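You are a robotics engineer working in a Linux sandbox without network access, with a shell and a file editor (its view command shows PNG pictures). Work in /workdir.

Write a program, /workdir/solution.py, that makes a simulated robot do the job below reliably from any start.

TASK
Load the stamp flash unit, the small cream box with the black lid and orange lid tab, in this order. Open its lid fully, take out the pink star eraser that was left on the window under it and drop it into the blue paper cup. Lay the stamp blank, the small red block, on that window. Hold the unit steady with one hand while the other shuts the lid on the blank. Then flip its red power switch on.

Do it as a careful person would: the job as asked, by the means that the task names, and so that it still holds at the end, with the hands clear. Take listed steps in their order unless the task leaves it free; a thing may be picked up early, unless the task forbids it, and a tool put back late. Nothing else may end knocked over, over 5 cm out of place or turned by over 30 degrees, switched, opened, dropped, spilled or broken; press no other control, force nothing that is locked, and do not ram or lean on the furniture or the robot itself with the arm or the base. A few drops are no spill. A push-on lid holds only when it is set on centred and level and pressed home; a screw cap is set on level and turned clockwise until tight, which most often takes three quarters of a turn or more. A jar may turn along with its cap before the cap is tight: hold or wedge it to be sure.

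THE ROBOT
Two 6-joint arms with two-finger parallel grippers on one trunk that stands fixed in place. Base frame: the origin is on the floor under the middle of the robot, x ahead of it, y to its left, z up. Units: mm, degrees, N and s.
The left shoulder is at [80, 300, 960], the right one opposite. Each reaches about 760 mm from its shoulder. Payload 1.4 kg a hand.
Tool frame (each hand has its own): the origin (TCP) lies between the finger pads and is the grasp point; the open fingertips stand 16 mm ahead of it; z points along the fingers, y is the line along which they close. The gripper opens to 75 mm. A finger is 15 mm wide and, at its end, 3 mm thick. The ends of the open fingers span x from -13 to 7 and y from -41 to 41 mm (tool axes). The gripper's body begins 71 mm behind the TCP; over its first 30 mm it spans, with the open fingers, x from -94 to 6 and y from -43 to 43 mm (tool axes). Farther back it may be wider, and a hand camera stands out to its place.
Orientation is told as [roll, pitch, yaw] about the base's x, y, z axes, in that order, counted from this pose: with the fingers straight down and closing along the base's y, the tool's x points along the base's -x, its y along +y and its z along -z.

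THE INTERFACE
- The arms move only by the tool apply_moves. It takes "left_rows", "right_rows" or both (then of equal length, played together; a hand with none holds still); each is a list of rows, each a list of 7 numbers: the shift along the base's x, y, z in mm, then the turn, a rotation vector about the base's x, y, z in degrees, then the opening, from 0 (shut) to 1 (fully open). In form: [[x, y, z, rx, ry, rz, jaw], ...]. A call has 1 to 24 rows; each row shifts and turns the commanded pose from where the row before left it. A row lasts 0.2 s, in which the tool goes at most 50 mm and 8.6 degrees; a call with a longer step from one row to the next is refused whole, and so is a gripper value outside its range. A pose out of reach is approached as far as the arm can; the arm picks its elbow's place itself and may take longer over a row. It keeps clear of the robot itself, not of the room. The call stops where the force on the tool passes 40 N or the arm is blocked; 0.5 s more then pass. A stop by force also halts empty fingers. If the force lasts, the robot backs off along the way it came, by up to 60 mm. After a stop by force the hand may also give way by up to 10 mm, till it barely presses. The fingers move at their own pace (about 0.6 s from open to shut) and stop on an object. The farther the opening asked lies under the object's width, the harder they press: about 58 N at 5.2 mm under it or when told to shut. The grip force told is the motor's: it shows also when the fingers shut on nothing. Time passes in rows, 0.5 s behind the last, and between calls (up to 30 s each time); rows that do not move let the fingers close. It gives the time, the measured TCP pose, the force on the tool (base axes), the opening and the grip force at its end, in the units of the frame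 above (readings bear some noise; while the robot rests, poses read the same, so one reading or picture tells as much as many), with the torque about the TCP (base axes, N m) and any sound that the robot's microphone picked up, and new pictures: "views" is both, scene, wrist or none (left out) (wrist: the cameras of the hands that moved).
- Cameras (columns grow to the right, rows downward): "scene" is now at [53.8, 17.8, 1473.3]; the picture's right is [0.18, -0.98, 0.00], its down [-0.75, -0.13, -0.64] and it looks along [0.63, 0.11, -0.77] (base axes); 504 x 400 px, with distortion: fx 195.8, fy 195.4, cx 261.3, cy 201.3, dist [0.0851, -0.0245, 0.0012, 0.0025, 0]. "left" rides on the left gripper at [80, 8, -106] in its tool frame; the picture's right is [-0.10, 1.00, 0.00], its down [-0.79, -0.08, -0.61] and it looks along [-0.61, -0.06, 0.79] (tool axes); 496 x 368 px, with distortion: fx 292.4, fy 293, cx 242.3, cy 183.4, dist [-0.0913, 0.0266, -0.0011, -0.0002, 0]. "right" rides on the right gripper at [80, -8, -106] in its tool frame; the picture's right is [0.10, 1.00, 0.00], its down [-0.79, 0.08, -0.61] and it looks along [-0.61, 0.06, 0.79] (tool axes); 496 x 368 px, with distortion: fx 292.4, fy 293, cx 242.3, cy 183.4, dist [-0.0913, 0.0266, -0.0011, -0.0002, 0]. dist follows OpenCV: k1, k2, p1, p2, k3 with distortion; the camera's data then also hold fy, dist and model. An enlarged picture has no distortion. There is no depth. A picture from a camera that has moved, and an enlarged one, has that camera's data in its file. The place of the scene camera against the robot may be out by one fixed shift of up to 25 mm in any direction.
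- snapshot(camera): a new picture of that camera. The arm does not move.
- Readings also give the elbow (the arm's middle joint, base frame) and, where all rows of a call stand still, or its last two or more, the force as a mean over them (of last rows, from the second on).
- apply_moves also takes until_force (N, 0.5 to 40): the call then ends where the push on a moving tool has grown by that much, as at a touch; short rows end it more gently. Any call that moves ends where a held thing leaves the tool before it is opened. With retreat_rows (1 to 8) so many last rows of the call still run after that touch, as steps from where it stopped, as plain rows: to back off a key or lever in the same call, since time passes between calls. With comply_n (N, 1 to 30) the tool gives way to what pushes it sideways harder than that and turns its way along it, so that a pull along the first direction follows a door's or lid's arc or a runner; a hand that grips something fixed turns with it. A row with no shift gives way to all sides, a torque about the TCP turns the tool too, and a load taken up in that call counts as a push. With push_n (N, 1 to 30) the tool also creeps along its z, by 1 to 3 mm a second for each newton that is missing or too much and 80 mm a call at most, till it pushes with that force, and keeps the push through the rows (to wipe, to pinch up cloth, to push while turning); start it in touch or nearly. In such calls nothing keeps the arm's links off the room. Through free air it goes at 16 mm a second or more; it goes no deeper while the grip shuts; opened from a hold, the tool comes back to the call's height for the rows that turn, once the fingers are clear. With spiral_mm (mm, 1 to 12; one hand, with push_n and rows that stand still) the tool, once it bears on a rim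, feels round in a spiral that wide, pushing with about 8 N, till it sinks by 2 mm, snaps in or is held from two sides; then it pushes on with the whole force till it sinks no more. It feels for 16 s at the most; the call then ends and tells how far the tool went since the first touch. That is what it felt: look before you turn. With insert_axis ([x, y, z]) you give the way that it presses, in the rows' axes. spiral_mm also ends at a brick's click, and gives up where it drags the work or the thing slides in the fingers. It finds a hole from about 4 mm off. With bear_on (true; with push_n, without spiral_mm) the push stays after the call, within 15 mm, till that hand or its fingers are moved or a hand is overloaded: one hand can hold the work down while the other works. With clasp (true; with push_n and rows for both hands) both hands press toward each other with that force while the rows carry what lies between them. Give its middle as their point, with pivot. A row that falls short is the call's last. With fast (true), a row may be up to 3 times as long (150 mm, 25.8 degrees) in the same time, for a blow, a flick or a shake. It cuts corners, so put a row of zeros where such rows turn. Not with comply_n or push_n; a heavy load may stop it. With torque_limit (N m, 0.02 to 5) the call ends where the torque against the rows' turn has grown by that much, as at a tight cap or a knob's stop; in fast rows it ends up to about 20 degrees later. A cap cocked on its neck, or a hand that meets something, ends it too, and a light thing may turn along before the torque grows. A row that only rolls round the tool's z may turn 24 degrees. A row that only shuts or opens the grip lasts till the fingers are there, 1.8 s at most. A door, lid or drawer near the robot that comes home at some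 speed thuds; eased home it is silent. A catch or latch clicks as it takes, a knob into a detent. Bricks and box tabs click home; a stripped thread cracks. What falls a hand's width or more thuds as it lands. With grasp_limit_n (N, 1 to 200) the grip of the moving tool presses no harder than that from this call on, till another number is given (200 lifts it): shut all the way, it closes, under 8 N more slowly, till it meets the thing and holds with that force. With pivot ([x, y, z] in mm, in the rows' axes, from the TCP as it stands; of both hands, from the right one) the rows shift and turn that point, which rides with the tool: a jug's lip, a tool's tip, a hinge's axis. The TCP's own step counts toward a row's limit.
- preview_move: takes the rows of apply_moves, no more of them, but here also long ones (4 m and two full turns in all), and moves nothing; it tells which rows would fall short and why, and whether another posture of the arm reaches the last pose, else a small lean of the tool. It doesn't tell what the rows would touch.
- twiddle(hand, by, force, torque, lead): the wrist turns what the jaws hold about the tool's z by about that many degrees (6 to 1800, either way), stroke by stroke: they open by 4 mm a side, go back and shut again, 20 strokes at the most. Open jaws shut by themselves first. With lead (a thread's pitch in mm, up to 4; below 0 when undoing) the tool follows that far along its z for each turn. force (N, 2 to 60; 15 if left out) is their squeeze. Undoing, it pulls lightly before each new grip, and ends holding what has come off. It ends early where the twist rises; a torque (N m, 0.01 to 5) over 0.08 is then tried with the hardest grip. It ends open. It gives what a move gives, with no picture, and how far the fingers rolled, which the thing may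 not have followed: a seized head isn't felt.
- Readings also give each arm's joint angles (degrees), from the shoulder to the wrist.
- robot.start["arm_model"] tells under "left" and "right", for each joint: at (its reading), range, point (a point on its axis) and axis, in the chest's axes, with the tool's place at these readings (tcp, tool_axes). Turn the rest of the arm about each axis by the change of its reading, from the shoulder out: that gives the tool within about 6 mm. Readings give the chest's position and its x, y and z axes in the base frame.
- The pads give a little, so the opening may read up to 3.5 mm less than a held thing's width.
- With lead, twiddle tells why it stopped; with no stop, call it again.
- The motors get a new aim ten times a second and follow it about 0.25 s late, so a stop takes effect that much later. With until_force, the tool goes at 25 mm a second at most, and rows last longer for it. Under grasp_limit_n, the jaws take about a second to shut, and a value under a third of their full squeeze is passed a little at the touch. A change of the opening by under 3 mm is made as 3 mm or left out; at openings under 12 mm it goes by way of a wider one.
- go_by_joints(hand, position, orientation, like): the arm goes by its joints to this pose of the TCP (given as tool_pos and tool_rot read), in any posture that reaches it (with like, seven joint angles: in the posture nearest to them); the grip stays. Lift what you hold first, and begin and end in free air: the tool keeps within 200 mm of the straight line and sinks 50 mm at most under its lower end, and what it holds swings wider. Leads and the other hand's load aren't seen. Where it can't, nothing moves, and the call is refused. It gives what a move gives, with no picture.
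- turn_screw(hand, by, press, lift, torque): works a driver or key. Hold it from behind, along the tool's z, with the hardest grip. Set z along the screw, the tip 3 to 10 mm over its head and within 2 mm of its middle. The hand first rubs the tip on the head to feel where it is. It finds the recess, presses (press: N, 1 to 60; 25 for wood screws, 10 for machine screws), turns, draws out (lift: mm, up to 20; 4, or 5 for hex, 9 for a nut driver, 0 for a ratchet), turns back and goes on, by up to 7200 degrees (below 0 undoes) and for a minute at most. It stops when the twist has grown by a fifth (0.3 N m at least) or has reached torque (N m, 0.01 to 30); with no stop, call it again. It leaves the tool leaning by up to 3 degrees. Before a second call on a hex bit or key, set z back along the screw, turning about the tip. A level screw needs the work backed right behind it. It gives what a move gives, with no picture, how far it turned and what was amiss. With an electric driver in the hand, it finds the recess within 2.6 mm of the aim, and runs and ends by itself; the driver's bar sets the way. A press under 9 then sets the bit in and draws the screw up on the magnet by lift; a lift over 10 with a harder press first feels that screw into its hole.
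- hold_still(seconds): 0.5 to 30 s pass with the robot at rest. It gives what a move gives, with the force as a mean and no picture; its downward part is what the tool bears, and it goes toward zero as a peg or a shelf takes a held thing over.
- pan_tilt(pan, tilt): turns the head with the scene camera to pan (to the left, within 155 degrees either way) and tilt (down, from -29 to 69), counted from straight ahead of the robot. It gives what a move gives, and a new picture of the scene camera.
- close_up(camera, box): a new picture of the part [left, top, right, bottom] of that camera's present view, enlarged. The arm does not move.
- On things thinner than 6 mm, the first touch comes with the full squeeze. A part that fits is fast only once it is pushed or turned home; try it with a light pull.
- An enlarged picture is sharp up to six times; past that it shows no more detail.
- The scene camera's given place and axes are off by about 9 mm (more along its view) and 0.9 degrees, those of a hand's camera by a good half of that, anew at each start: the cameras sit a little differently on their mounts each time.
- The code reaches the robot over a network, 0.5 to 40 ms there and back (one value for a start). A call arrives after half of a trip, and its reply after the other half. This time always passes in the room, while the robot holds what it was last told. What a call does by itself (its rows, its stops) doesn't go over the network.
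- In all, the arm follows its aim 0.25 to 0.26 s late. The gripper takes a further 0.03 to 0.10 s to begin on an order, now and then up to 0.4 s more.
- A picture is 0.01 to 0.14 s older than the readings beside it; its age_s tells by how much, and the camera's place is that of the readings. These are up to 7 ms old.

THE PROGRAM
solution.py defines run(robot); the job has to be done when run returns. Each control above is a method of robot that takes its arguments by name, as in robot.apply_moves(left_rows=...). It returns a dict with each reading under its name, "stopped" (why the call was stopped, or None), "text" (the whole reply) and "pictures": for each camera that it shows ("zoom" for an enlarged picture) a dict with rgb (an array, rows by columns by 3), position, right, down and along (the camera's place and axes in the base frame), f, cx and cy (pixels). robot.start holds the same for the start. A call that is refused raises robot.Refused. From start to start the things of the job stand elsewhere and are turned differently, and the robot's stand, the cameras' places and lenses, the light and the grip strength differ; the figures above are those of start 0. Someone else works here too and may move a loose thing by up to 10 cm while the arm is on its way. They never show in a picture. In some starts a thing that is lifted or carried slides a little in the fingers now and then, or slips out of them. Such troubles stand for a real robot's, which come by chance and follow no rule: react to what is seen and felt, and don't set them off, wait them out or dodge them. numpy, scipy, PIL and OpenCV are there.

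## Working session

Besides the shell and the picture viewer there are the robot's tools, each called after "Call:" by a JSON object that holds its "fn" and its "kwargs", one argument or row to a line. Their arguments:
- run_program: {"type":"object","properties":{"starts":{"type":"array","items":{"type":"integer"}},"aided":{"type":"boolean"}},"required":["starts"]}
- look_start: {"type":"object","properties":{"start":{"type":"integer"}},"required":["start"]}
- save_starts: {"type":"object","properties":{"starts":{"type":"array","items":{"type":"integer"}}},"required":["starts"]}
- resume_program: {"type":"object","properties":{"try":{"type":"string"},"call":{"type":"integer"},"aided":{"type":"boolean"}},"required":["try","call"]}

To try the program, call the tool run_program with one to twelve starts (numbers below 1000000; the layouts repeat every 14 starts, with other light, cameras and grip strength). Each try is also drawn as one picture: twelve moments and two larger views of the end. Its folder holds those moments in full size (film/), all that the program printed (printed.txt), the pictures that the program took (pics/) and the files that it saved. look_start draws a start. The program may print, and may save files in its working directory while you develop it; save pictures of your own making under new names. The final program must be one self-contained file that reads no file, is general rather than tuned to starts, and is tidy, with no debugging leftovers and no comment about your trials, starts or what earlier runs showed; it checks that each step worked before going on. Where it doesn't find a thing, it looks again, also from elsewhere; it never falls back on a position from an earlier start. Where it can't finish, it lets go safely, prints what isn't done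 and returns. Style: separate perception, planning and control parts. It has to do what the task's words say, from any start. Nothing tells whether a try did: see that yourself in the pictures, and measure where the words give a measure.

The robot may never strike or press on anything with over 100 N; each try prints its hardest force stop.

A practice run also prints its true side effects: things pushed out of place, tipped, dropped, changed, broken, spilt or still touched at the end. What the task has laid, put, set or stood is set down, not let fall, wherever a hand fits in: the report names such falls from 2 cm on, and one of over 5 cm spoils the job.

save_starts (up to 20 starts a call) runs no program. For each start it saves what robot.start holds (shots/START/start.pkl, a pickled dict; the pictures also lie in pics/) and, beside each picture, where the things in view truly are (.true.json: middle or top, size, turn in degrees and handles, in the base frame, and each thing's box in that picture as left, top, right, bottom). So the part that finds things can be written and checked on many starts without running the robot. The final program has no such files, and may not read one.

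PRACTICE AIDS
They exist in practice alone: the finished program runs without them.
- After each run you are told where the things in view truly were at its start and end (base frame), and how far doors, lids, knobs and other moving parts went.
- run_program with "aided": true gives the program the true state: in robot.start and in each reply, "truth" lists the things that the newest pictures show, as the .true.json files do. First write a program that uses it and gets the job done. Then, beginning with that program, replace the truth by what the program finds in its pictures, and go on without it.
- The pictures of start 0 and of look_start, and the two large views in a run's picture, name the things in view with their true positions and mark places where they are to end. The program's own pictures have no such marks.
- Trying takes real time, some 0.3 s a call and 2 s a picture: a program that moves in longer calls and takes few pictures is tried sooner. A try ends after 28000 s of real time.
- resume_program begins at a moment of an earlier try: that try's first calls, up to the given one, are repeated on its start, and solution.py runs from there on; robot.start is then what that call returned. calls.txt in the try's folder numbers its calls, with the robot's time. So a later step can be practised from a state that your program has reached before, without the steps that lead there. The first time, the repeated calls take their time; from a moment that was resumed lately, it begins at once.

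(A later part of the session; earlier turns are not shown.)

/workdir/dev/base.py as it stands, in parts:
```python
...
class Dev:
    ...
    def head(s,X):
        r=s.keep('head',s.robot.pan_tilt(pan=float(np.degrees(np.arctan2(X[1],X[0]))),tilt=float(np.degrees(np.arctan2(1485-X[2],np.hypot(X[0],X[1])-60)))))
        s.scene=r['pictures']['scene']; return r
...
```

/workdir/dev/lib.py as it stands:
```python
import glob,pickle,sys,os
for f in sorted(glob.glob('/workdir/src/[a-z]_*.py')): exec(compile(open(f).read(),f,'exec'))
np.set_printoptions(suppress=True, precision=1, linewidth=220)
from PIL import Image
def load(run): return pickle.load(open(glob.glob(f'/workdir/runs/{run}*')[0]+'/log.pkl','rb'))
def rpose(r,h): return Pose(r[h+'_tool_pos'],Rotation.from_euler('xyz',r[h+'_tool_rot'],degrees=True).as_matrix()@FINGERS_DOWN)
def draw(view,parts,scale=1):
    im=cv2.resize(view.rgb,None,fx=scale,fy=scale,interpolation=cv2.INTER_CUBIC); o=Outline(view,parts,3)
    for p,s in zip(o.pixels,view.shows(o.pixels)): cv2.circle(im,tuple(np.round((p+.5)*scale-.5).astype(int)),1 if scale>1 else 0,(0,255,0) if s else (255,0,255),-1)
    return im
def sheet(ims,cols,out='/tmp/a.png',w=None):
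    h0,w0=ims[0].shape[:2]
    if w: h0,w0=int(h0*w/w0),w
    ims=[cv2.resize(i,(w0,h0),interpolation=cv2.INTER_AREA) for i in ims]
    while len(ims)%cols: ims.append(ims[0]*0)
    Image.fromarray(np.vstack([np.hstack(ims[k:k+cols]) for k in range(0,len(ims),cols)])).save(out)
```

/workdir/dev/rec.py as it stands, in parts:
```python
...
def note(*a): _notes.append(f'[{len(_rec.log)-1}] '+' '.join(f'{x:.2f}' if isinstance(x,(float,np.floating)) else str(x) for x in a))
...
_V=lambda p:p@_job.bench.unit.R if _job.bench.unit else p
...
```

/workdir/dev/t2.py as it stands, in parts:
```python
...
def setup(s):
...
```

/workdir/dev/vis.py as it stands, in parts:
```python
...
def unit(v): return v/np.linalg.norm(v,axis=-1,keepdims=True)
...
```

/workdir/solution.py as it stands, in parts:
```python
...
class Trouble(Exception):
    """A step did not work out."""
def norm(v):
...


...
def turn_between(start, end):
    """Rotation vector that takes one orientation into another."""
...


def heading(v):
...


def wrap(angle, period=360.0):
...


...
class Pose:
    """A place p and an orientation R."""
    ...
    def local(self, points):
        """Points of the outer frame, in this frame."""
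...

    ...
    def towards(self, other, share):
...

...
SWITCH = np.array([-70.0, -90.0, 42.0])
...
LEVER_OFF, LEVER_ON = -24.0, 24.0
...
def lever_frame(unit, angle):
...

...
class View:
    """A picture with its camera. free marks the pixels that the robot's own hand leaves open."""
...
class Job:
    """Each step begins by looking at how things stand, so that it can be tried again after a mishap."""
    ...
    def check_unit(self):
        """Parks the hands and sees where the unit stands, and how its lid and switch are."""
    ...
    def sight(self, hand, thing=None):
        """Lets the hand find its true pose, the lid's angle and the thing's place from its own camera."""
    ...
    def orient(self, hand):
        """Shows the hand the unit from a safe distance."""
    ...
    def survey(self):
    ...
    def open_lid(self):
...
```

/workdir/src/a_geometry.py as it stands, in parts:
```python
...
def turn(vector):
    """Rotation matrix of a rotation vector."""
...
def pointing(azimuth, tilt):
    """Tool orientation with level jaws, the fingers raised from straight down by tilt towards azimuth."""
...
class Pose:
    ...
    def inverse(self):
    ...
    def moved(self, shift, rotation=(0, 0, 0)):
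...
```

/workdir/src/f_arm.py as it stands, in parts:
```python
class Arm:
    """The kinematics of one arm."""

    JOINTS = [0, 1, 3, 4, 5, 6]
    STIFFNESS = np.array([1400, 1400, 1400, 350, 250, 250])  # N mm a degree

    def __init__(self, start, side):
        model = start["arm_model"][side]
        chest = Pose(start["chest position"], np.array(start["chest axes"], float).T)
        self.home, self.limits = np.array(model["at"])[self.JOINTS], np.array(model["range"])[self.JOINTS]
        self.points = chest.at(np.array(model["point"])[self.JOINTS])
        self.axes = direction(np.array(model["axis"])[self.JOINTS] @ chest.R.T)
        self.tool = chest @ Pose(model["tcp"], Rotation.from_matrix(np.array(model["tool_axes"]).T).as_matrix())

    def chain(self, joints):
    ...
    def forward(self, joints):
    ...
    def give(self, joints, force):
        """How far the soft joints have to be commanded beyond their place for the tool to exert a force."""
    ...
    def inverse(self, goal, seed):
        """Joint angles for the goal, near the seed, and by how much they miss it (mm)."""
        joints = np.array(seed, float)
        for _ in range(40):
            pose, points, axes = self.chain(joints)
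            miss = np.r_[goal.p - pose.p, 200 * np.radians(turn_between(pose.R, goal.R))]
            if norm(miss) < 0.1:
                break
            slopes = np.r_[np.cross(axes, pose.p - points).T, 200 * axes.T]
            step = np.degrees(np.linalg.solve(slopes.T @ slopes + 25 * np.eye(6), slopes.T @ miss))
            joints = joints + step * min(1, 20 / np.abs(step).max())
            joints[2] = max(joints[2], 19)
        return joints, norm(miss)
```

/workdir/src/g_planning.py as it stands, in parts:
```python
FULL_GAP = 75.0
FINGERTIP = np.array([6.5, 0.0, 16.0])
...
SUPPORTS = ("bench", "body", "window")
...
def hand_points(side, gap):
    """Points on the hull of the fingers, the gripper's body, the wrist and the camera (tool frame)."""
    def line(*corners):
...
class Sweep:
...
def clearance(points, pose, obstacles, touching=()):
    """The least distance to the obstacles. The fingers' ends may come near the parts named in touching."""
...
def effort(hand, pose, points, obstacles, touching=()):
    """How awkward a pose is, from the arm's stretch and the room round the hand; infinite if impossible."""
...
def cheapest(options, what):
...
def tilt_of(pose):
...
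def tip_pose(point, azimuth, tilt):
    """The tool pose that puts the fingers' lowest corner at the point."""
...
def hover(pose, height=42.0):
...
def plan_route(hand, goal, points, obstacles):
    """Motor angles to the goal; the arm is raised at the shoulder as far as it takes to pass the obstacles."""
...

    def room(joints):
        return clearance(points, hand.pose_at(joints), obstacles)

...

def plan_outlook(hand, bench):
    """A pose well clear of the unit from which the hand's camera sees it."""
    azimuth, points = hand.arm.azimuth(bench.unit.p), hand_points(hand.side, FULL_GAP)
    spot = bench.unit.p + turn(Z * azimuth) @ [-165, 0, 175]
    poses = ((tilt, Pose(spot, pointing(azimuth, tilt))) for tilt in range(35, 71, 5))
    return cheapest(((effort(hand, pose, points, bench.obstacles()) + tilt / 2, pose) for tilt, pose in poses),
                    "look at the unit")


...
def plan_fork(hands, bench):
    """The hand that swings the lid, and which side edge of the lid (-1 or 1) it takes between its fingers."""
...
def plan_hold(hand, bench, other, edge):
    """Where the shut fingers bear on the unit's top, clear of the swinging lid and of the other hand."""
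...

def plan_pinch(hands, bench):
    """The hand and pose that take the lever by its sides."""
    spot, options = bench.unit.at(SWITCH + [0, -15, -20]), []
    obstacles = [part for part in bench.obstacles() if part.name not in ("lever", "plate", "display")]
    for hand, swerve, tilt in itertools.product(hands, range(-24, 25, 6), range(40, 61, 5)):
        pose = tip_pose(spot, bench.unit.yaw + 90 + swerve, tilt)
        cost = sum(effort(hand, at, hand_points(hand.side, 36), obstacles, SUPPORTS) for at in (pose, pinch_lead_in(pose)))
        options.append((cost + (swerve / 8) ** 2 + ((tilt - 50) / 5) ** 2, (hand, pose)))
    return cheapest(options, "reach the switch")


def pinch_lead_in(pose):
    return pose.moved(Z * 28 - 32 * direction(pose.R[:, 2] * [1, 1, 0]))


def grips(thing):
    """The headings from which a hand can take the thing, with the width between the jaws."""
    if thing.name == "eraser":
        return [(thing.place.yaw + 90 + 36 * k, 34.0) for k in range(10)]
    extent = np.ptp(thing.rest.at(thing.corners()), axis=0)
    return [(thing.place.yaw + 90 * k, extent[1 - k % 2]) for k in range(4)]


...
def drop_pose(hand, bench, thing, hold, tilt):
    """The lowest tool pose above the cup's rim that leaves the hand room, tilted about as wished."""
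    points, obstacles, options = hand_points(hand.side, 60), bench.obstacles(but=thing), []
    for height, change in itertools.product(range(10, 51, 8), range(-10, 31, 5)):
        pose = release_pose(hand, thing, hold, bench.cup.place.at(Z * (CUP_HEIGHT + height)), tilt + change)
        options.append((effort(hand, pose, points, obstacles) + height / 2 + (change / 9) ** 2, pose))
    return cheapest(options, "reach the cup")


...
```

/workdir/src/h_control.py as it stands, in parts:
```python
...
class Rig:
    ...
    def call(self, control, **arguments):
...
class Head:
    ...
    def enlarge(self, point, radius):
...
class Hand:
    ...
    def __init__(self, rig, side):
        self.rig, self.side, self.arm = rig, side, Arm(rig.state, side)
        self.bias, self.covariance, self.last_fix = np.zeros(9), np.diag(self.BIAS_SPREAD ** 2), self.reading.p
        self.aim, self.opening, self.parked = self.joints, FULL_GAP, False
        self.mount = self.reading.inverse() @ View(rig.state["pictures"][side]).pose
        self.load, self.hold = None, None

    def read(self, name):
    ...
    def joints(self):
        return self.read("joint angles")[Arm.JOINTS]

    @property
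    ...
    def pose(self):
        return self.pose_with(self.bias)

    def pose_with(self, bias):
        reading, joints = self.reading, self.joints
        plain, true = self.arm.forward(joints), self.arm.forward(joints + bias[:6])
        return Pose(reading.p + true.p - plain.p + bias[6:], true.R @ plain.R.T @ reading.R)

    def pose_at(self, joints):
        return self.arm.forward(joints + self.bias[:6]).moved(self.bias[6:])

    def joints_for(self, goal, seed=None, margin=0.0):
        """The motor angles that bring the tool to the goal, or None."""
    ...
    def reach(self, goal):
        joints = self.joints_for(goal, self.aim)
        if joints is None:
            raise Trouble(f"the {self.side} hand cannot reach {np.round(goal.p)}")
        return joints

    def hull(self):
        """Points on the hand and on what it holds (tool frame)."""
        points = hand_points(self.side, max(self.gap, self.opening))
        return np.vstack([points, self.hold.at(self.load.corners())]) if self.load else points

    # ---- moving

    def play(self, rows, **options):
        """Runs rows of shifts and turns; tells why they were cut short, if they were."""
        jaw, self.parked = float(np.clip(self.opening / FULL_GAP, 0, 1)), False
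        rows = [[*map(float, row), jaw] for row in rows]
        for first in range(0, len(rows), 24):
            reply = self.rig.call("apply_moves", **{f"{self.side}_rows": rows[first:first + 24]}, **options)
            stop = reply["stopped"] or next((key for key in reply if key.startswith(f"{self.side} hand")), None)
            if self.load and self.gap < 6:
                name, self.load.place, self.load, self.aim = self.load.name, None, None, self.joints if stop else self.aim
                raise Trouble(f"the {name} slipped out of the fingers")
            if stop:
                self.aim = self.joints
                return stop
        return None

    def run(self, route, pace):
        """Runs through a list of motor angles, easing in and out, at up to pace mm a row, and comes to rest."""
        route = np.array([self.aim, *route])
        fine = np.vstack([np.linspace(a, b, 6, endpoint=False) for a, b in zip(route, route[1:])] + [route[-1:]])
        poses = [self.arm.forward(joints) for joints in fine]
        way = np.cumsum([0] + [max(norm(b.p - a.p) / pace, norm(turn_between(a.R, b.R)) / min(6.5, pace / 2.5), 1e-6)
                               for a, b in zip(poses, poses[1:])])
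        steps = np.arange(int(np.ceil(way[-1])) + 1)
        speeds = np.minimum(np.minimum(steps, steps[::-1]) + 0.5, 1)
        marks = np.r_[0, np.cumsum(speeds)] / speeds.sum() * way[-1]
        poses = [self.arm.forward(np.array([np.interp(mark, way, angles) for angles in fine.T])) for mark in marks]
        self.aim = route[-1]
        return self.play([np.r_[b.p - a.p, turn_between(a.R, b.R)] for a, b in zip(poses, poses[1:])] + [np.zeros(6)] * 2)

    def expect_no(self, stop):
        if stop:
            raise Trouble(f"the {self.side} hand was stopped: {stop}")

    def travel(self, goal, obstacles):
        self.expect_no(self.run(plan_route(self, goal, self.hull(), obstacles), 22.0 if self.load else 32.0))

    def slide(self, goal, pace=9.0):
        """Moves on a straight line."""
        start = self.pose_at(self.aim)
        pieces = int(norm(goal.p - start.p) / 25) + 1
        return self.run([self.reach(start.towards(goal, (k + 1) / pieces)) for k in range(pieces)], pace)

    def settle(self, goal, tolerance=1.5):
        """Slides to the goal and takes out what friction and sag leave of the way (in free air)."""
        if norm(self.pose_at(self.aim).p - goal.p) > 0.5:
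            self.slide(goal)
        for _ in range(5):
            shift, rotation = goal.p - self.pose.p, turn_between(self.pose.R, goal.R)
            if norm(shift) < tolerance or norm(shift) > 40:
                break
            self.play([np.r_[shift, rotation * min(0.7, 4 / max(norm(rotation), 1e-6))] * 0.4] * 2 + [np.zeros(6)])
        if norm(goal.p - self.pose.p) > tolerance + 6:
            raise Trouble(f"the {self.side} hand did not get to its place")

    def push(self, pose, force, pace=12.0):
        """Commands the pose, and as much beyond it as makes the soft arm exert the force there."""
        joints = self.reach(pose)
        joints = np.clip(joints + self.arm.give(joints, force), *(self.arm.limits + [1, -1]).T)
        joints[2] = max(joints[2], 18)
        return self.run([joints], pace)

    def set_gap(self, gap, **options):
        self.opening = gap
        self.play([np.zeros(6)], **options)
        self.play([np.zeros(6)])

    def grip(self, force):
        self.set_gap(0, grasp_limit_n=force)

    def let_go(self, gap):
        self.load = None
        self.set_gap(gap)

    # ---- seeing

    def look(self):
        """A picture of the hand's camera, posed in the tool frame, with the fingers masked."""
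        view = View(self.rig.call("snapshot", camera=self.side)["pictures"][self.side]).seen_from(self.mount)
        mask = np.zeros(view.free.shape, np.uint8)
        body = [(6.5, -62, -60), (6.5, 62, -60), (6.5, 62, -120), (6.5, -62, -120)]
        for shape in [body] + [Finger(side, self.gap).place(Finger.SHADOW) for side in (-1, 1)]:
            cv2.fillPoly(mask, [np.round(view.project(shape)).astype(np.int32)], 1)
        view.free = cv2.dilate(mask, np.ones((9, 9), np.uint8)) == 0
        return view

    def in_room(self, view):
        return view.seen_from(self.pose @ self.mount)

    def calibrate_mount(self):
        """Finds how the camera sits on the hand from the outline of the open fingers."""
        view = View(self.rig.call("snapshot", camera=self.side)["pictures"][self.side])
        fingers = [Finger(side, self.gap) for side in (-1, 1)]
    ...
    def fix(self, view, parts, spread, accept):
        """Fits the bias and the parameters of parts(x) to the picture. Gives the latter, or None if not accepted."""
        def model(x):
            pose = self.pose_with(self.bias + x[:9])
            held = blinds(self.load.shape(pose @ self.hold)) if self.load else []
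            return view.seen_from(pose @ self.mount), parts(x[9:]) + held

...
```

```bash
cd /workdir/dev; cat > an3.py <<'E'
from lib import *
for d in sys.argv[1:]:
  log=pickle.load(open(glob.glob(f'/workdir/runs/{d}*')[0]+'/log.pkl','rb')); st=log[0][2]
  for side in ('left','right'):
    arm=Arm(st,side)
    J=lambda r:arm.inverse(rpose(r,side),np.array(r[side+'_joint angles'])[Arm.JOINTS])[0]
    cmd=rpose(st,side); q=J(st); prev=J(st); D=[];S=[]
    for i,(n,k,r) in enumerate(log):
        rows=k.get(side+'_rows')
        if not rows: continue
        for row in rows: cmd=cmd.moved(row[:3],row[3:6])
        q,miss=arm.inverse(cmd,q); m=J(r)
        if r['stopped']: break
        if np.abs(q-m).max()<2.2: D.append(q-m); S.append(np.where(np.abs(m-prev)>0.3,np.sign(m-prev),0))
        prev=m
    D,S=np.array(D),np.array(S)
    if len(D)<4: continue
    f=lambda j,s:np.median(D[S[:,j]==s,j]) if (S[:,j]==s).any() else np.nan
    print(d,side,len(D),'lag',np.round([(f(j,1)-f(j,-1))/2 for j in range(6)],2).tolist(),'off',np.round([(f(j,1)+f(j,-1))/2 for j in range(6)],2).tolist(),'sd',np.round([np.std(np.r_[D[S[:,j]==1,j]-f(j,1),D[S[:,j]==-1,j]-f(j,-1)]) for j in range(6)],2).tolist())
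E
python3 an3.py 008 007_start2 007_start6 007_start11 005_start7 006 2>&1 | grep -v Warn
```

```text
008 left 118 lag [0.26, 0.53, 0.48, 0.4, 0.22, 0.27] off [-0.03, 0.23, -0.42, -0.02, -0.02, -0.06] sd [0.31, 0.55, 0.39, 0.69, 0.48, 0.18]
008 right 11 lag [0.16, 0.59, 0.38, 0.43, 0.23, -0.13] off [-0.03, 0.05, -0.14, -0.06, -0.18, -0.17] sd [0.11, 0.07, 0.3, 0.26, 0.0, 0.28]
Traceback (most recent call last):
  File "/workdir/dev/an3.py", line 3, in <module>
    log=pickle.load(open(glob.glob(f'/workdir/runs/{d}*')[0]+'/log.pkl','rb')); st=log[0][2]
                                                                                   ~~~~~~^^^
IndexError: tuple index out of range
```

```bash
cd /workdir/dev; python3 -c "
import pickle
for d in ('007_start2','005_start7','006_start0'):
    l=pickle.load(open('/workdir/runs/'+d+'/log.pkl','rb')); print(d,len(l),[type(x) for x in l[0]],[type(x) for x in l[1]])
"; sed -i 's/st=log\[0\]\[2\]/log=[e if len(e)==3 else (e[0],{},e[1]) for e in log]; st=log[0][2]/' an3.py; python3 an3.py 007_start2 007_start6 007_start11 005_start7 006 2>&1 | grep -v Warn
```

```text
007_start2 9 [<class 'str'>, <class 'dict'>, <class 'dict'>] [<class 'str'>, <class 'dict'>, <class 'dict'>]
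005_start7 3 [<class 'str'>, <class 'dict'>] [<class 'str'>, <class 'dict'>]
006_start0 68 [<class 'str'>, <class 'dict'>, <class 'dict'>] [<class 'str'>, <class 'dict'>, <class 'dict'>]
006 left 14 lag [0.18, 0.66, 0.48, 0.22, 0.22, 0.26] off [-0.07, -0.3, -0.25, 0.09, 0.17, -0.09] sd [0.08, 0.33, 0.36, 0.79, 0.12, 0.13]
006 right 4 lag [0.24, 0.27, 0.01, 0.36, nan, nan] off [-0.01, -0.18, 0.28, -0.33, nan, nan] sd [0.07, 0.08, 0.58, 0.32, 0.03, 0.26]
```

```bash
cd /workdir; cp -r src /tmp/src_v1; python3 - <<'E'
import re
p='src/h_control.py'; s=open(p).read()
def rep(a,b):
    global s
    assert s.count(a)==1,(a,s.count(a)); s=s.replace(a,b)
rep('''        self.bias, self.covariance, self.last_fix = np.zeros(9), np.diag(self.BIAS_SPREAD ** 2), self.reading.p
        self.aim, self.opening, self.parked = self.joints, FULL_GAP, False
        self.mount = self.reading.inverse() @ View(rig.state["pictures"][side]).pose
        self.load, self.hold = None, None
''','''        self.bias, self.covariance, self.last_fix = np.zeros(9), np.diag(self.BIAS_SPREAD ** 2), self.reading.p
        self.mount = self.reading.inverse() @ View(rig.state["pictures"][side]).pose
        self.opening, self.parked, self.load, self.hold, self.held_gap = FULL_GAP, False, None, None, None
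        self.anchor(np.zeros(6))
''')
rep('''        return self.read("joint angles")[Arm.JOINTS]
''','''        return self.arm.inverse(self.reading, self.read("joint angles")[Arm.JOINTS])[0]
''')
rep('''        return self.pose_with(self.bias)

    def pose_with(self, bias):
        reading, joints = self.reading, self.joints
        plain, true = self.arm.forward(joints), self.arm.forward(joints + bias[:6])
        return Pose(reading.p + true.p - plain.p + bias[6:], true.R @ plain.R.T @ reading.R)

    def pose_at(self, joints):
        return self.arm.forward(joints + self.bias[:6]).moved(self.bias[6:])
''','''        return self.pose_at(self.joints)

    def pose_at(self, joints, change=0.0):
        bias = self.bias + change
        return self.arm.forward(joints + bias[:6]).moved(bias[6:])
''')
a=s.index('    # ---- moving'); b=s.index('    def set_gap')
s=s[:a]+'''    # ---- moving

    def anchor(self, sense):
        """Aims at where the arm stands. sense tells which way each joint moved last, and so how it trails."""
        self.aim, self.sense, self.trim = self.joints, sense, np.zeros(6)
        self.command = self.aim + self.lead()

    def lead(self):
        return Arm.FRICTION * self.sense + self.trim

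    def play(self, rows, **options):
        """Runs rows of shifts and turns; tells why they were cut short, if they were."""
        jaw, stop, self.parked = float(np.clip(self.opening / FULL_GAP, 0, 1)), None, False
        rows = [[*map(float, row), jaw] for row in rows]
        while rows and not stop:
            reply = self.rig.call("apply_moves", **{f"{self.side}_rows": rows[:24]}, **options)
            stop = reply["stopped"] or next((key for key in reply if key.startswith(f"{self.side} hand")), None)
            rows = rows[24:]
        if stop:
            self.rig.call("hold_still", seconds=0.8)
            self.anchor(np.zeros(6))
        if self.load and self.gap < 0.6 * self.held_gap:
            name, self.load.place, self.load = self.load.name, None, None
            raise Trouble(f"the {name} slipped out of the fingers")
        return stop

    def drive(self, commands, pace):
        """Takes the command through a list of motor angles, easing in and out, at up to pace mm a row."""
        commands = np.array([self.command, *commands])
        fine = np.vstack([np.linspace(a, b, 6, endpoint=False) for a, b in zip(commands, commands[1:])] + [commands[-1:]])
        poses = [self.arm.forward(joints) for joints in fine]
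        way = np.cumsum([0] + [max(norm(b.p - a.p) / pace, norm(turn_between(a.R, b.R)) / min(6.5, pace / 2.5), 1e-6)
                               for a, b in zip(poses, poses[1:])])
        steps = np.arange(int(np.ceil(way[-1])) + 1)
        speeds = np.minimum(np.minimum(steps, steps[::-1]) + 0.5, 1)
        marks = np.r_[0, np.cumsum(speeds)] / speeds.sum() * way[-1]
        poses = [self.arm.forward(np.array([np.interp(mark, way, angles) for angles in fine.T])) for mark in marks]
        self.command = commands[-1]
        return self.play([np.r_[b.p - a.p, turn_between(a.R, b.R)] for a, b in zip(poses, poses[1:])] + [np.zeros(6)] * 2)

    def follow(self, route, pace):
        """Moves through a list of motor angles, with the command ahead by what friction holds each joint back."""
        commands = []
        for joints in route:
            self.sense = np.where(np.abs(joints - self.aim) > 0.06, np.sign(joints - self.aim), self.sense)
            commands += [self.aim + self.lead(), joints + self.lead()]
            self.aim = joints
        return self.drive(commands, pace)

    def expect_no(self, stop):
        if stop:
            raise Trouble(f"the {self.side} hand was stopped: {stop}")

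    def travel(self, goal, obstacles):
        self.expect_no(self.follow(plan_route(self, goal, self.hull(), obstacles), 22.0 if self.load else 32.0))
        self.anchor(self.sense)

    def slide(self, goal, pace=9.0):
        """Moves on a straight line."""
        start = self.pose_at(self.aim)
        pieces = int(norm(goal.p - start.p) / 25) + 1
        return self.follow([self.reach(start.towards(goal, (k + 1) / pieces)) for k in range(pieces)], pace)

    def settle(self, goal, tolerance=1.5):
        """Slides to the goal and takes out what friction and sag leave of the way (in free air)."""
        if norm(self.pose.p - goal.p) < tolerance:
            return
        self.expect_no(self.slide(goal))
        for _ in range(4):
            if not tolerance < norm(self.pose.p - goal.p) < 20:
                break
            miss = self.aim - self.joints
            self.sense, self.trim = np.clip(self.sense + np.sign(miss) * (np.abs(miss) > 0.06), -1, 1), self.trim + miss
            self.drive([self.aim + self.lead()], 9.0)
        if norm(self.pose.p - goal.p) > tolerance + 5:
            self.trim = np.zeros(6)
            raise Trouble(f"the {self.side} hand did not get to its place")

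    def push(self, pose, force, pace=12.0):
        """Commands the pose, and as much beyond it as makes the soft arm exert the force there."""
        self.aim, self.sense, self.trim = self.reach(pose), np.zeros(6), np.zeros(6)
        command = np.clip(self.aim + self.arm.give(self.aim, force), *(self.arm.limits + [1, -1]).T)
        command[2] = max(command[2], 18)
        return self.drive([command], pace)

'''+s[b:]
rep('''        def model(x):
            pose = self.pose_with(self.bias + x[:9])
''','''        joints = self.joints

        def model(x):
            pose = self.pose_at(joints, x[:9])
''')
open(p,'w').write(s)

p='src/f_arm.py'; s=open(p).read()
rep('''  # N mm a degree
''','''  # N mm a degree
    FRICTION = np.array([0.18, 0.55, 0.45, 0.38, 0.22, 0.22])  # degrees by which a moving joint trails
''')
rep('''            joints[2] = max(joints[2], 19)''','''            joints[2] = max(joints[2], 12)''')
open(p,'w').write(s)

p='src/g_planning.py'; s=open(p).read()
a=s.index('    def room(joints):'); b=s.index('def plan_outlook')
s=s[:a]+'''    def room(pose):
        return clearance(points, pose, obstacles)

    def free(joints, slope):
        pose = hand.pose_at(joints)
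        return room(pose) > min(28, *(at_end - 2 + slope * norm(pose.p - place) for place, at_end in ends))

    ends, up = [(pose.p, room(pose)) for pose in (hand.pose_at(start), goal)], -np.eye(6)[1]
    lifts = sorted(itertools.product((0, 2.5, 5, 8, 12, 17, 23), repeat=2), key=sum)
    for slope, (first, last) in itertools.product((0.4, 0.12, 0), lifts):
        route = [start, start + up * first, end + up * last, end]
        if all(free(joints, slope) for a, b in zip(route, route[1:])
               for joints in np.linspace(a, b, int(np.abs(b - a).max() / 2) + 2)):
            return route[1:]
    raise Trouble(f"found no free way for the {hand.side} hand")


'''+s[b:]
a=s.index('def plan_pinch'); b=s.index('def pinch_lead_in')
s=s[:a]+'''def plan_pinch(hands, bench):
    """The hand and pose that take the lever by its sides, with room to turn along with it."""
    spot, options = bench.unit.at(SWITCH + [0, -20, -21]), []
    obstacles = [part for part in bench.obstacles() if part.name not in ("lever", "plate", "display")]
    for hand, swerve, tilt in itertools.product(hands, range(-18, 19, 6), range(44, 57, 4)):
        pose = tip_pose(spot, bench.unit.yaw + 90 + swerve, tilt)
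        cost = sum(effort(hand, at, hand_points(hand.side, 36), obstacles, SUPPORTS)
                   for at in (pinch_lead_in(pose), pose, with_lever(bench.unit, pose, 0)))
        options.append((cost + (swerve / 5) ** 2 + ((tilt - 56) / 5) ** 2, (hand, pose)))
    return cheapest(options, "reach the switch")


def with_lever(unit, pose, angle):
    """Where a pose fixed to the lever gets to when the lever turns from off to the angle."""
    return lever_frame(unit, angle) @ lever_frame(unit, LEVER_OFF).inverse() @ pose


'''+s[b:]
rep("itertools.product(range(10, 51, 8), range(-10, 31, 5))","itertools.product(range(14, 55, 8), range(-10, 31, 5))")
open(p,'w').write(s)
E
cat > dev/build.sh <<'E'
#!/bin/bash
cd /workdir
if [ "$1" = final ]; then cat src/[a-z]_*.py > solution.py; else cat src/[a-z]_*.py $1 dev/rec.py > solution.py; fi
python3 -c "import ast;ast.parse(open('/workdir/solution.py').read())" && wc -l solution.py
E
cat > dev/e5.py <<'E'

def run(robot):
    job=Job(robot); b=job.bench; job.survey(); L,R=job.hands
    def st(h,tag):
        job.rig.call('snapshot',camera='scene'); job.rig.call('hold_still',seconds=0.5)
        note(tag,'tip',b.unit.local(h.pose.at(FINGERTIP)),'tilt',tilt_of(h.pose),'lever',robot.T['stamp flash unit power switch']['now'],robot.T['stamp flash unit']['centre'],'F',_V(h.read('ft_force')),'T',np.round(_V(h.read('wrist_torque'))*1000))
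    hand,edge=plan_fork(job.hands,b); job.orient(R)
    rest=plan_hold(R,b,hand,edge); job.travel(R,hover(rest,35)); job.sight(R); R.grip(14); R.settle(rest.moved(Z*5),2); st(R,'above')
    for f in (0,2,4,6,8): R.push(rest,-Z*f); st(R,f'hold {f}')
    R.slide(hover(rest,45),12); R.set_gap(75); job.orient(R)
    pose=plan_pinch([R],b)[1]; job.travel(R,pinch_lead_in(pose)); job.sight(R); R.opening=36; R.settle(pose); st(R,'at'); R.grip(40); st(R,'grip')
    for a in (-18,-12,-6,0,4,8):
        R.slide(with_lever(b.unit,pose,a),5); st(R,f'turn {a}')
    R.let_go(36); st(R,'open'); R.slide(pinch_lead_in(R.pose)); job.check_unit()
    job.open_lid()
E
dev/build.sh dev/e5.py; cd dev; python3 - <<'E'
from t2 import *
for s in range(14):
    job,b=setup(s); hh,p=plan_pinch(job.hands,b); print(s,hh.side,round(tilt_of(p)),round(wrap(heading(p.R[:,2])-45)),[round(clearance(hand_points(hh.side,14),with_lever(b.unit,p,a),[q for q in b.obstacles() if q.name!='lever']),1) for a in (-24,-10,0,4,8,12)], [hh.joints_for(with_lever(b.unit,p,a)) for a in (-24,8)])
E
```

```text
1610 solution.py
0 left 52 -12 [np.float64(11.0), np.float64(9.8), np.float64(4.9), np.float64(2.8), np.float64(0.8), np.float64(-1.1)] [array([ 36.7,  44.2,  66.1,  45.8, 137.7,  59. ]), array([ 26.7,  58.2,  28.5,  77.8, 105. ,  60.5])]
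1 right 52 0 [np.float64(12.7), np.float64(11.5), np.float64(6.7), np.float64(4.7), np.float64(2.6), np.float64(0.7)] [array([ 12.9,  23.9, 102.8,   6. ,  65.2, -21.1]), array([ 18.4,  49.3,  45. ,  67.7,  81.2, -25.2])]
2 right 52 0 [np.float64(12.7), np.float64(11.5), np.float64(6.7), np.float64(4.7), np.float64(2.6), np.float64(0.7)] [array([ 22. ,  17.1, 112.8,   0.4,  72. , -14.7]), array([ 26.3,  39.6,  61.9,  59.5,  83.7, -17.7])]Traceback (most recent call last):
  File "<stdin>", line 3, in <module>
  File "/workdir/src/g_planning.py", line 176, in plan_pinch
    return cheapest(options, "reach the switch")
  File "/workdir/src/g_planning.py", line 59, in cheapest
    raise Trouble(f"found no way to {what}")
lib.Trouble: found no way to reach the switch
```

```bash
cd /workdir; python3 - <<'E'
p='src/g_planning.py'; s=open(p).read()
a=s.index('def plan_pinch'); b=s.index('def grips(')
s=s[:a]+'''def plan_flip(hands, bench):
    """The hand, and its pose with one open finger under the lever and the other above the unit's top."""
    spot, options = bench.unit.at(SWITCH + [0, -18, -24]), []
    obstacles = [part for part in bench.obstacles() if part.name not in ("lever", "plate", "display")]
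    for hand, side, swerve, tilt in itertools.product(hands, (-1, 1), range(-30, 31, 6), (62, 65, 68, 71)):
        R = pointing(bench.unit.yaw + 90 + swerve, tilt) @ turn(Z * 90 * side)
        pose = Pose(spot - R @ [-1, -np.sign(R[2, 1]) * FULL_GAP / 2, 9], R)
        cost = sum(effort(hand, at, hand_points(hand.side, FULL_GAP), obstacles, ("body",))
                   for at in (pose, drawn_back(pose, 35)))
        options.append((cost + (swerve / 10) ** 2 + ((tilt - 68) / 4) ** 2, (hand, pose)))
    return cheapest(options, "reach the switch")


def drawn_back(pose, distance):
    return pose.moved(-distance * pose.R[:, 2])


'''+s[b:]
open(p,'w').write(s)
E
cd dev; cat > /tmp/q.py <<'E'
import sys; sys.path.insert(0,'/workdir/dev')
from t2 import *
for s in range(14):
    job,b=setup(s); b.blank.place=None
    hh,p=plan_flip(job.hands,b); pts=hand_points(hh.side,75)
    print(s,hh.side,round(tilt_of(p)),round(wrap(heading(p.R[:,2])-45)),'cam u',round((p.R[:,0]@b.unit.R)[0]),{q.name:round(clearance(pts,p,[q])) for q in b.obstacles() if clearance(pts,p,[q])<40}, hh.joints_for(p), b.unit.local(p.at([(-1,37.5,16),(-1,-37.5,16)])).ravel())
E
python3 /tmp/q.py
```

```text
0 right 68 0 cam u 1 {'bench': 14, 'body': 5, 'lid': 34, 'tab': 40, 'window': 39, 'display': 32, 'plate': 11, 'lever': 9, 'cup': 40} [ 40.6  37.9 100.2 -26.   85.9 -91.7] [ -70.  -101.5   15.4  -70.   -73.4   84.9]
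1 right 68 0 cam u 1 {'bench': 14, 'body': 5, 'lid': 34, 'tab': 40, 'window': 39, 'display': 32, 'plate': 11, 'lever': 9, 'cup': 36} [  15.8   21.2  127.1  -33.4   63.1 -101.8] [ -70.  -101.5   15.4  -70.   -73.4   84.9]
2 right 68 0 cam u 1 {'bench': 14, 'body': 5, 'lid': 34, 'tab': 40, 'window': 39, 'display': 32, 'plate': 11, 'lever': 9, 'cup': 38} [ 26.5  16.4 134.7 -38.1  72.9 -97.2] [ -70.  -101.5   15.4  -70.   -73.4   84.9]
3 right 68 0 cam u 1 {'bench': 14, 'body': 5, 'lid': 34, 'tab': 40, 'window': 39, 'display': 32, 'plate': 11, 'lever': 9, 'cup': 20} [ 31.9  39.8  96.6 -23.8  77.9 -95. ] [ -70.  -101.5   15.4  -70.   -73.4   84.9]
4 right 68 0 cam u 1 {'bench': 14, 'body': 5, 'lid': 34, 'tab': 40, 'window': 39, 'display': 32, 'plate': 11, 'lever': 9} [ 32.   39.8  96.6 -23.9  77.9 -95. ] [ -70.  -101.5   15.4  -70.   -73.4   84.9]
5 right 68 0 cam u 1 {'bench': 14, 'body': 5, 'lid': 34, 'tab': 40, 'window': 39, 'display': 32, 'plate': 11, 'lever': 9} [  18.2   12.9  139.1  -37.7   65.3 -100.7] [ -70.  -101.5   15.4  -70.   -73.4   84.9]
6 right 68 0 cam u 1 {'bench': 14, 'body': 5, 'lid': 34, 'tab': 40, 'window': 39, 'display': 32, 'plate': 11, 'lever': 9} [  15.8   21.2  127.   -33.4   63.1 -101.8] [ -70.  -101.5   15.4  -70.   -73.4   84.9]
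7 right 68 0 cam u 1 {'bench': 14, 'body': 5, 'lid': 34, 'tab': 40, 'window': 39, 'display': 32, 'plate': 11, 'lever': 9, 'cup': 22} [ 23.1  24.1 122.9 -33.5  69.8 -98.6] [ -70.  -101.5   15.4  -70.   -73.4   84.9]
8 right 68 0 cam u 1 {'bench': 14, 'body': 5, 'lid': 34, 'tab': 40, 'window': 39, 'display': 32, 'plate': 11, 'lever': 9, 'cup': 22} [ 31.9  39.8  96.6 -23.9  77.9 -95. ] [ -70.  -101.5   15.4  -70.   -73.4   84.9]
9 right 68 0 cam u 1 {'bench': 14, 'body': 5, 'lid': 34, 'tab': 40, 'window': 39, 'display': 32, 'plate': 11, 'lever': 9} [ 39.8  25.8 120.7 -34.5  85.1 -92. ] [ -70.  -101.5   15.4  -70.   -73.4   84.9]
10 right 68 0 cam u 1 {'bench': 14, 'body': 5, 'lid': 34, 'tab': 40, 'window': 39, 'display': 32, 'plate': 11, 'lever': 9, 'cup': 21} [ 26.4  16.4 134.7 -38.   72.8 -97.2] [ -70.  -101.5   15.4  -70.   -73.4   84.9]
11 right 68 0 cam u 1 {'bench': 14, 'body': 5, 'lid': 34, 'tab': 40, 'window': 39, 'display': 32, 'plate': 11, 'lever': 9, 'cup': 20} [ 23.1  24.1 123.  -33.5  69.7 -98.6] [ -70.  -101.5   15.4  -70.   -73.4   84.9]
12 right 68 0 cam u 1 {'bench': 14, 'body': 5, 'lid': 34, 'tab': 40, 'window': 39, 'display': 32, 'plate': 11, 'lever': 9, 'cup': 30} [  15.7   21.2  127.1  -33.4   63.1 -101.8] [ -70.  -101.5   15.4  -70.   -73.4   84.9]
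13 right 68 0 cam u 1 {'bench': 14, 'body': 5, 'lid': 34, 'tab': 40, 'window': 39, 'display': 32, 'plate': 11, 'lever': 9, 'cup': 33} [ 39.7  25.8 120.8 -34.5  85.1 -92. ] [ -70.  -101.5   15.4  -70.   -73.4   84.9]
```

```bash
cd /workdir; cat > dev/e5.py <<'E'

def run(robot):
    job=Job(robot); b=job.bench; job.survey(); L,R=job.hands
    def st(h,tag,pic=False):
        if pic: job.head.enlarge(b.unit.at((-60,-90,60)),130)
        note(tag,'tip',b.unit.local(h.pose.at(FINGERTIP)),'tilt',tilt_of(h.pose),'lever',robot.T['stamp flash unit power switch']['now'],robot.T['stamp flash unit']['centre'],'F',_V(h.read('ft_force')),'gap',h.gap)
    hand,edge=plan_fork(job.hands,b); job.orient(R)
    rest=plan_hold(R,b,hand,edge); job.travel(R,hover(rest,35)); job.sight(R); R.grip(14); R.settle(rest.moved(Z*5),2); st(R,'above')
    for f in (0,2,4,6,8): R.push(rest,-Z*f); st(R,f'hold {f}')
    R.slide(hover(rest,45),12); R.set_gap(75); job.orient(R)
    pose=plan_flip([R],b)[1]; job.travel(R,drawn_back(pose,45)); job.sight(R); R.settle(drawn_back(pose,25)); job.sight(R); R.settle(pose); st(R,'at',True)
    up=pose.R[:,1]*np.sign(pose.R[2,1])
    for g in (62,57,52,48,44,40):
        R.slide(pose.moved(up*max(0,64-g)/2)); R.set_gap(g,grasp_limit_n=20); st(R,f'gap {g}',True)
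    R.set_gap(75); st(R,'open'); R.slide(drawn_back(pose.moved(up*6),45)); job.check_unit()
    job.open_lid()
E
dev/build.sh dev/e5.py
```

```text
1607 solution.py
```

Call:
{"fn": "run_program", "kwargs": {
  "starts": [1,3],
  "aided": true
}}

```text
start 1: the program ran to its end; ended at 160 s after 117 calls; force stops 0; side effects: none; picture: runs/009_start1/film.png
truly, at the start (base frame, mm): flash unit lid middle [683.0, -87.0, 991.0], turned to -0.0 degrees (shut 0.0, open 100.0); treat cup middle [570.0, -331.0, 915.0], turned 92.0 degrees; stamp blank middle [581.0, 103.0, 891.0], turned 90.0 degrees; stamp flash unit middle [670.0, -100.0, 931.0], turned -45.0 degrees; stamp flash unit power switch middle [547.0, -124.0, 916.0], turned to -0.0 degrees (shut 0.0, open 48.0); sign pouch middle [520.0, 350.0, 881.0], turned -91.0 degrees; sign pouch middle [524.0, 344.0, 882.0], turned -93.0 degrees; bunting flag middle [525.0, -470.0, 880.0], its own corners [[460.0, -415.0, 880.0], [460.0, -525.0, 880.0], [590.0, -525.0, 880.0], [590.0, -415.0, 880.0]], 100% lying open; mini notebook drawer middle [631.0, 268.0, 759.0], slid to 0.0 (shut 0.0, open 315.0); heat bench ribbon spool drawer middle [631.0, -398.0, 759.0], slid to 0.0 (shut 0.0, open 315.0); stamp flash unit flash button middle [674.0, -195.0, 964.0], slid to -0.0 (shut 0.0, open 3.0); presser foot middle [710.0, -376.0, 995.0], slid to 30.0 (shut 0.0, open 30.0); laminator middle [760.0, 340.0, 960.0], turned -90.0 degrees; bar tack machine power switch middle [637.0, -620.0, 984.0], turned to -0.0 degrees (shut 0.0, open 48.0)
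truly, at the end (base frame, mm): flash unit lid middle [739.0, -31.0, 1055.0], turned to 100.0 degrees (shut 0.0, open 100.0); star eraser middle [670.0, -98.0, 967.0], turned -90.0 degrees; treat cup middle [570.0, -331.0, 915.0], turned 92.0 degrees; stamp blank middle [581.0, 103.0, 891.0], turned 90.0 degrees; flash window top [672.0, -98.0, 960.0], turned -45.0 degrees; stamp flash unit middle [670.0, -100.0, 931.0], turned -45.0 degrees; stamp flash unit power switch middle [547.0, -123.0, 928.0], turned to 47.9 degrees (shut 0.0, open 48.0); sign pouch middle [520.0, 350.0, 881.0], turned -91.0 degrees; sign pouch middle [524.0, 344.0, 882.0], turned -93.0 degrees; bunting flag middle [525.0, -470.0, 880.0], its own corners [[460.0, -415.0, 880.0], [460.0, -525.0, 880.0], [590.0, -525.0, 880.0], [590.0, -415.0, 880.0]], 100% lying open; laminator power switch middle [630.0, 375.0, 934.0], turned to -0.0 degrees (shut 0.0, open 48.0); tacker needle bar middle [700.0, -405.0, 1026.0], slid to -0.0 (shut 0.0, open 40.0); bar tack machine sew button middle [632.0, -540.0, 934.0], slid to -0.0 (shut 0.0, open 3.0); presser foot middle [710.0, -376.0, 995.0], slid to 30.0 (shut 0.0, open 30.0); bar tack machine power switch middle [637.0, -620.0, 984.0], turned to -0.0 degrees (shut 0.0, open 48.0); thread reel middle [700.0, -540.0, 1154.0], turned -90.0 degrees
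truly, parts that move: flash unit lid turns from 0 (shut) to 100 (open) degrees: -0 at the start, -0 to 100 on the way, 100 at the end; stamp flash unit power switch turns from 0 (shut) to 48 (open) degrees: -0 at the start, -0 to 48 on the way, 47.9 at the end; mini notebook drawer slides from 0 (shut) to 315 (open) mm: 0 at the start, 0 to 0 on the way, 0 at the end; heat bench ribbon spool drawer slides from 0 (shut) to 315 (open) mm: 0 at the start, 0 to 0 on the way, 0 at the end; stamp flash unit flash button slides from 0 (shut) to 3 (open) mm: -0 at the start, -0 to -0 on the way, -0 at the end; presser foot slides from 0 (shut) to 30 (open) mm: 30 at the start, 30 to 30 on the way, 30 at the end; bar tack machine power switch turns from 0 (shut) to 48 (open) degrees: -0 at the start, -0 to -0 on the way, -0 at the end; laminator power switch turns from 0 (shut) to 48 (open) degrees: -0 at the start, -0 to -0 on the way, -0 at the end

start 3: the program ran to its end; ended at 156 s after 111 calls; force stops 0; side effects: none; picture: runs/009_start3/film.png
truly, at the start (base frame, mm): flash unit lid middle [733.0, 63.0, 991.0], turned to -0.0 degrees (shut 0.0, open 100.0); treat cup middle [603.0, -145.0, 915.0], turned 93.0 degrees; stamp blank middle [631.0, 254.0, 891.0], turned 91.0 degrees; stamp flash unit middle [720.0, 50.0, 931.0], turned -45.0 degrees; stamp flash unit power switch middle [597.0, 26.0, 916.0], turned to -0.0 degrees (shut 0.0, open 48.0); bunting flag middle [575.0, -320.0, 880.0], its own corners [[510.0, -265.0, 880.0], [510.0, -375.0, 880.0], [640.0, -375.0, 880.0], [640.0, -265.0, 880.0]], 100% lying open; sign pouch middle [574.0, 494.0, 882.0], turned -93.0 degrees; sign pouch middle [570.0, 500.0, 881.0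], turned -91.0 degrees; heat bench ribbon spool drawer middle [681.0, -248.0, 759.0], slid to 0.0 (shut 0.0, open 315.0); mini notebook drawer middle [681.0, 418.0, 759.0], slid to 0.0 (shut 0.0, open 315.0); bar tack machine power switch middle [687.0, -470.0, 984.0], turned to -0.0 degrees (shut 0.0, open 48.0); presser foot middle [760.0, -226.0, 995.0], slid to 30.0 (shut 0.0, open 30.0); stamp flash unit flash button middle [724.0, -45.0, 964.0], slid to -0.0 (shut 0.0, open 3.0)
truly, at the end (base frame, mm): flash unit lid middle [789.0, 119.0, 1055.0], turned to 100.0 degrees (shut 0.0, open 100.0); star eraser middle [720.0, 52.0, 967.0], turned -90.0 degrees; treat cup middle [603.0, -145.0, 915.0], turned 93.0 degrees; stamp blank middle [631.0, 254.0, 891.0], turned 91.0 degrees; flash window top [722.0, 52.0, 960.0], turned -45.0 degrees; stamp flash unit middle [720.0, 50.0, 931.0], turned -45.0 degrees; stamp flash unit power switch middle [598.0, 27.0, 928.0], turned to 47.9 degrees (shut 0.0, open 48.0); bunting flag middle [575.0, -320.0, 880.0], its own corners [[510.0, -265.0, 880.0], [510.0, -375.0, 880.0], [640.0, -375.0, 880.0], [640.0, -265.0, 880.0]], 100% lying open; sign pouch middle [570.0, 500.0, 881.0], turned -91.0 degrees; sign pouch middle [574.0, 494.0, 882.0], turned -93.0 degrees; bar tack machine power switch middle [687.0, -470.0, 984.0], turned to -0.0 degrees (shut 0.0, open 48.0); bar tack machine sew button middle [682.0, -390.0, 934.0], slid to -0.0 (shut 0.0, open 3.0); laminator power switch middle [680.0, 525.0, 934.0], turned to -0.0 degrees (shut 0.0, open 48.0); thread reel middle [750.0, -390.0, 1154.0], turned -90.0 degrees; tacker handwheel middle [750.0, -523.0, 1085.0], turned to 0.0 degrees (shut 0.0, open 360.0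); tacker needle bar middle [750.0, -255.0, 1026.0], slid to -0.0 (shut 0.0, open 40.0)
truly, parts that move: flash unit lid turns from 0 (shut) to 100 (open) degrees: -0 at the start, -0 to 100 on the way, 100 at the end; stamp flash unit power switch turns from 0 (shut) to 48 (open) degrees: -0 at the start, -0 to 48 on the way, 47.9 at the end; heat bench ribbon spool drawer slides from 0 (shut) to 315 (open) mm: 0 at the start, 0 to 0 on the way, 0 at the end; mini notebook drawer slides from 0 (shut) to 315 (open) mm: 0 at the start, 0 to 0 on the way, 0 at the end; bar tack machine power switch turns from 0 (shut) to 48 (open) degrees: -0 at the start, -0 to -0 on the way, -0 at the end; presser foot slides from 0 (shut) to 30 (open) mm: 30 at the start, 30 to 30 on the way, 30 at the end; stamp flash unit flash button slides from 0 (shut) to 3 (open) mm: -0 at the start, -0 to -0 on the way, -0 at the end; laminator power switch turns from 0 (shut) to 48 (open) degrees: -0 at the start, -0 to -0 on the way, -0 at the end
```

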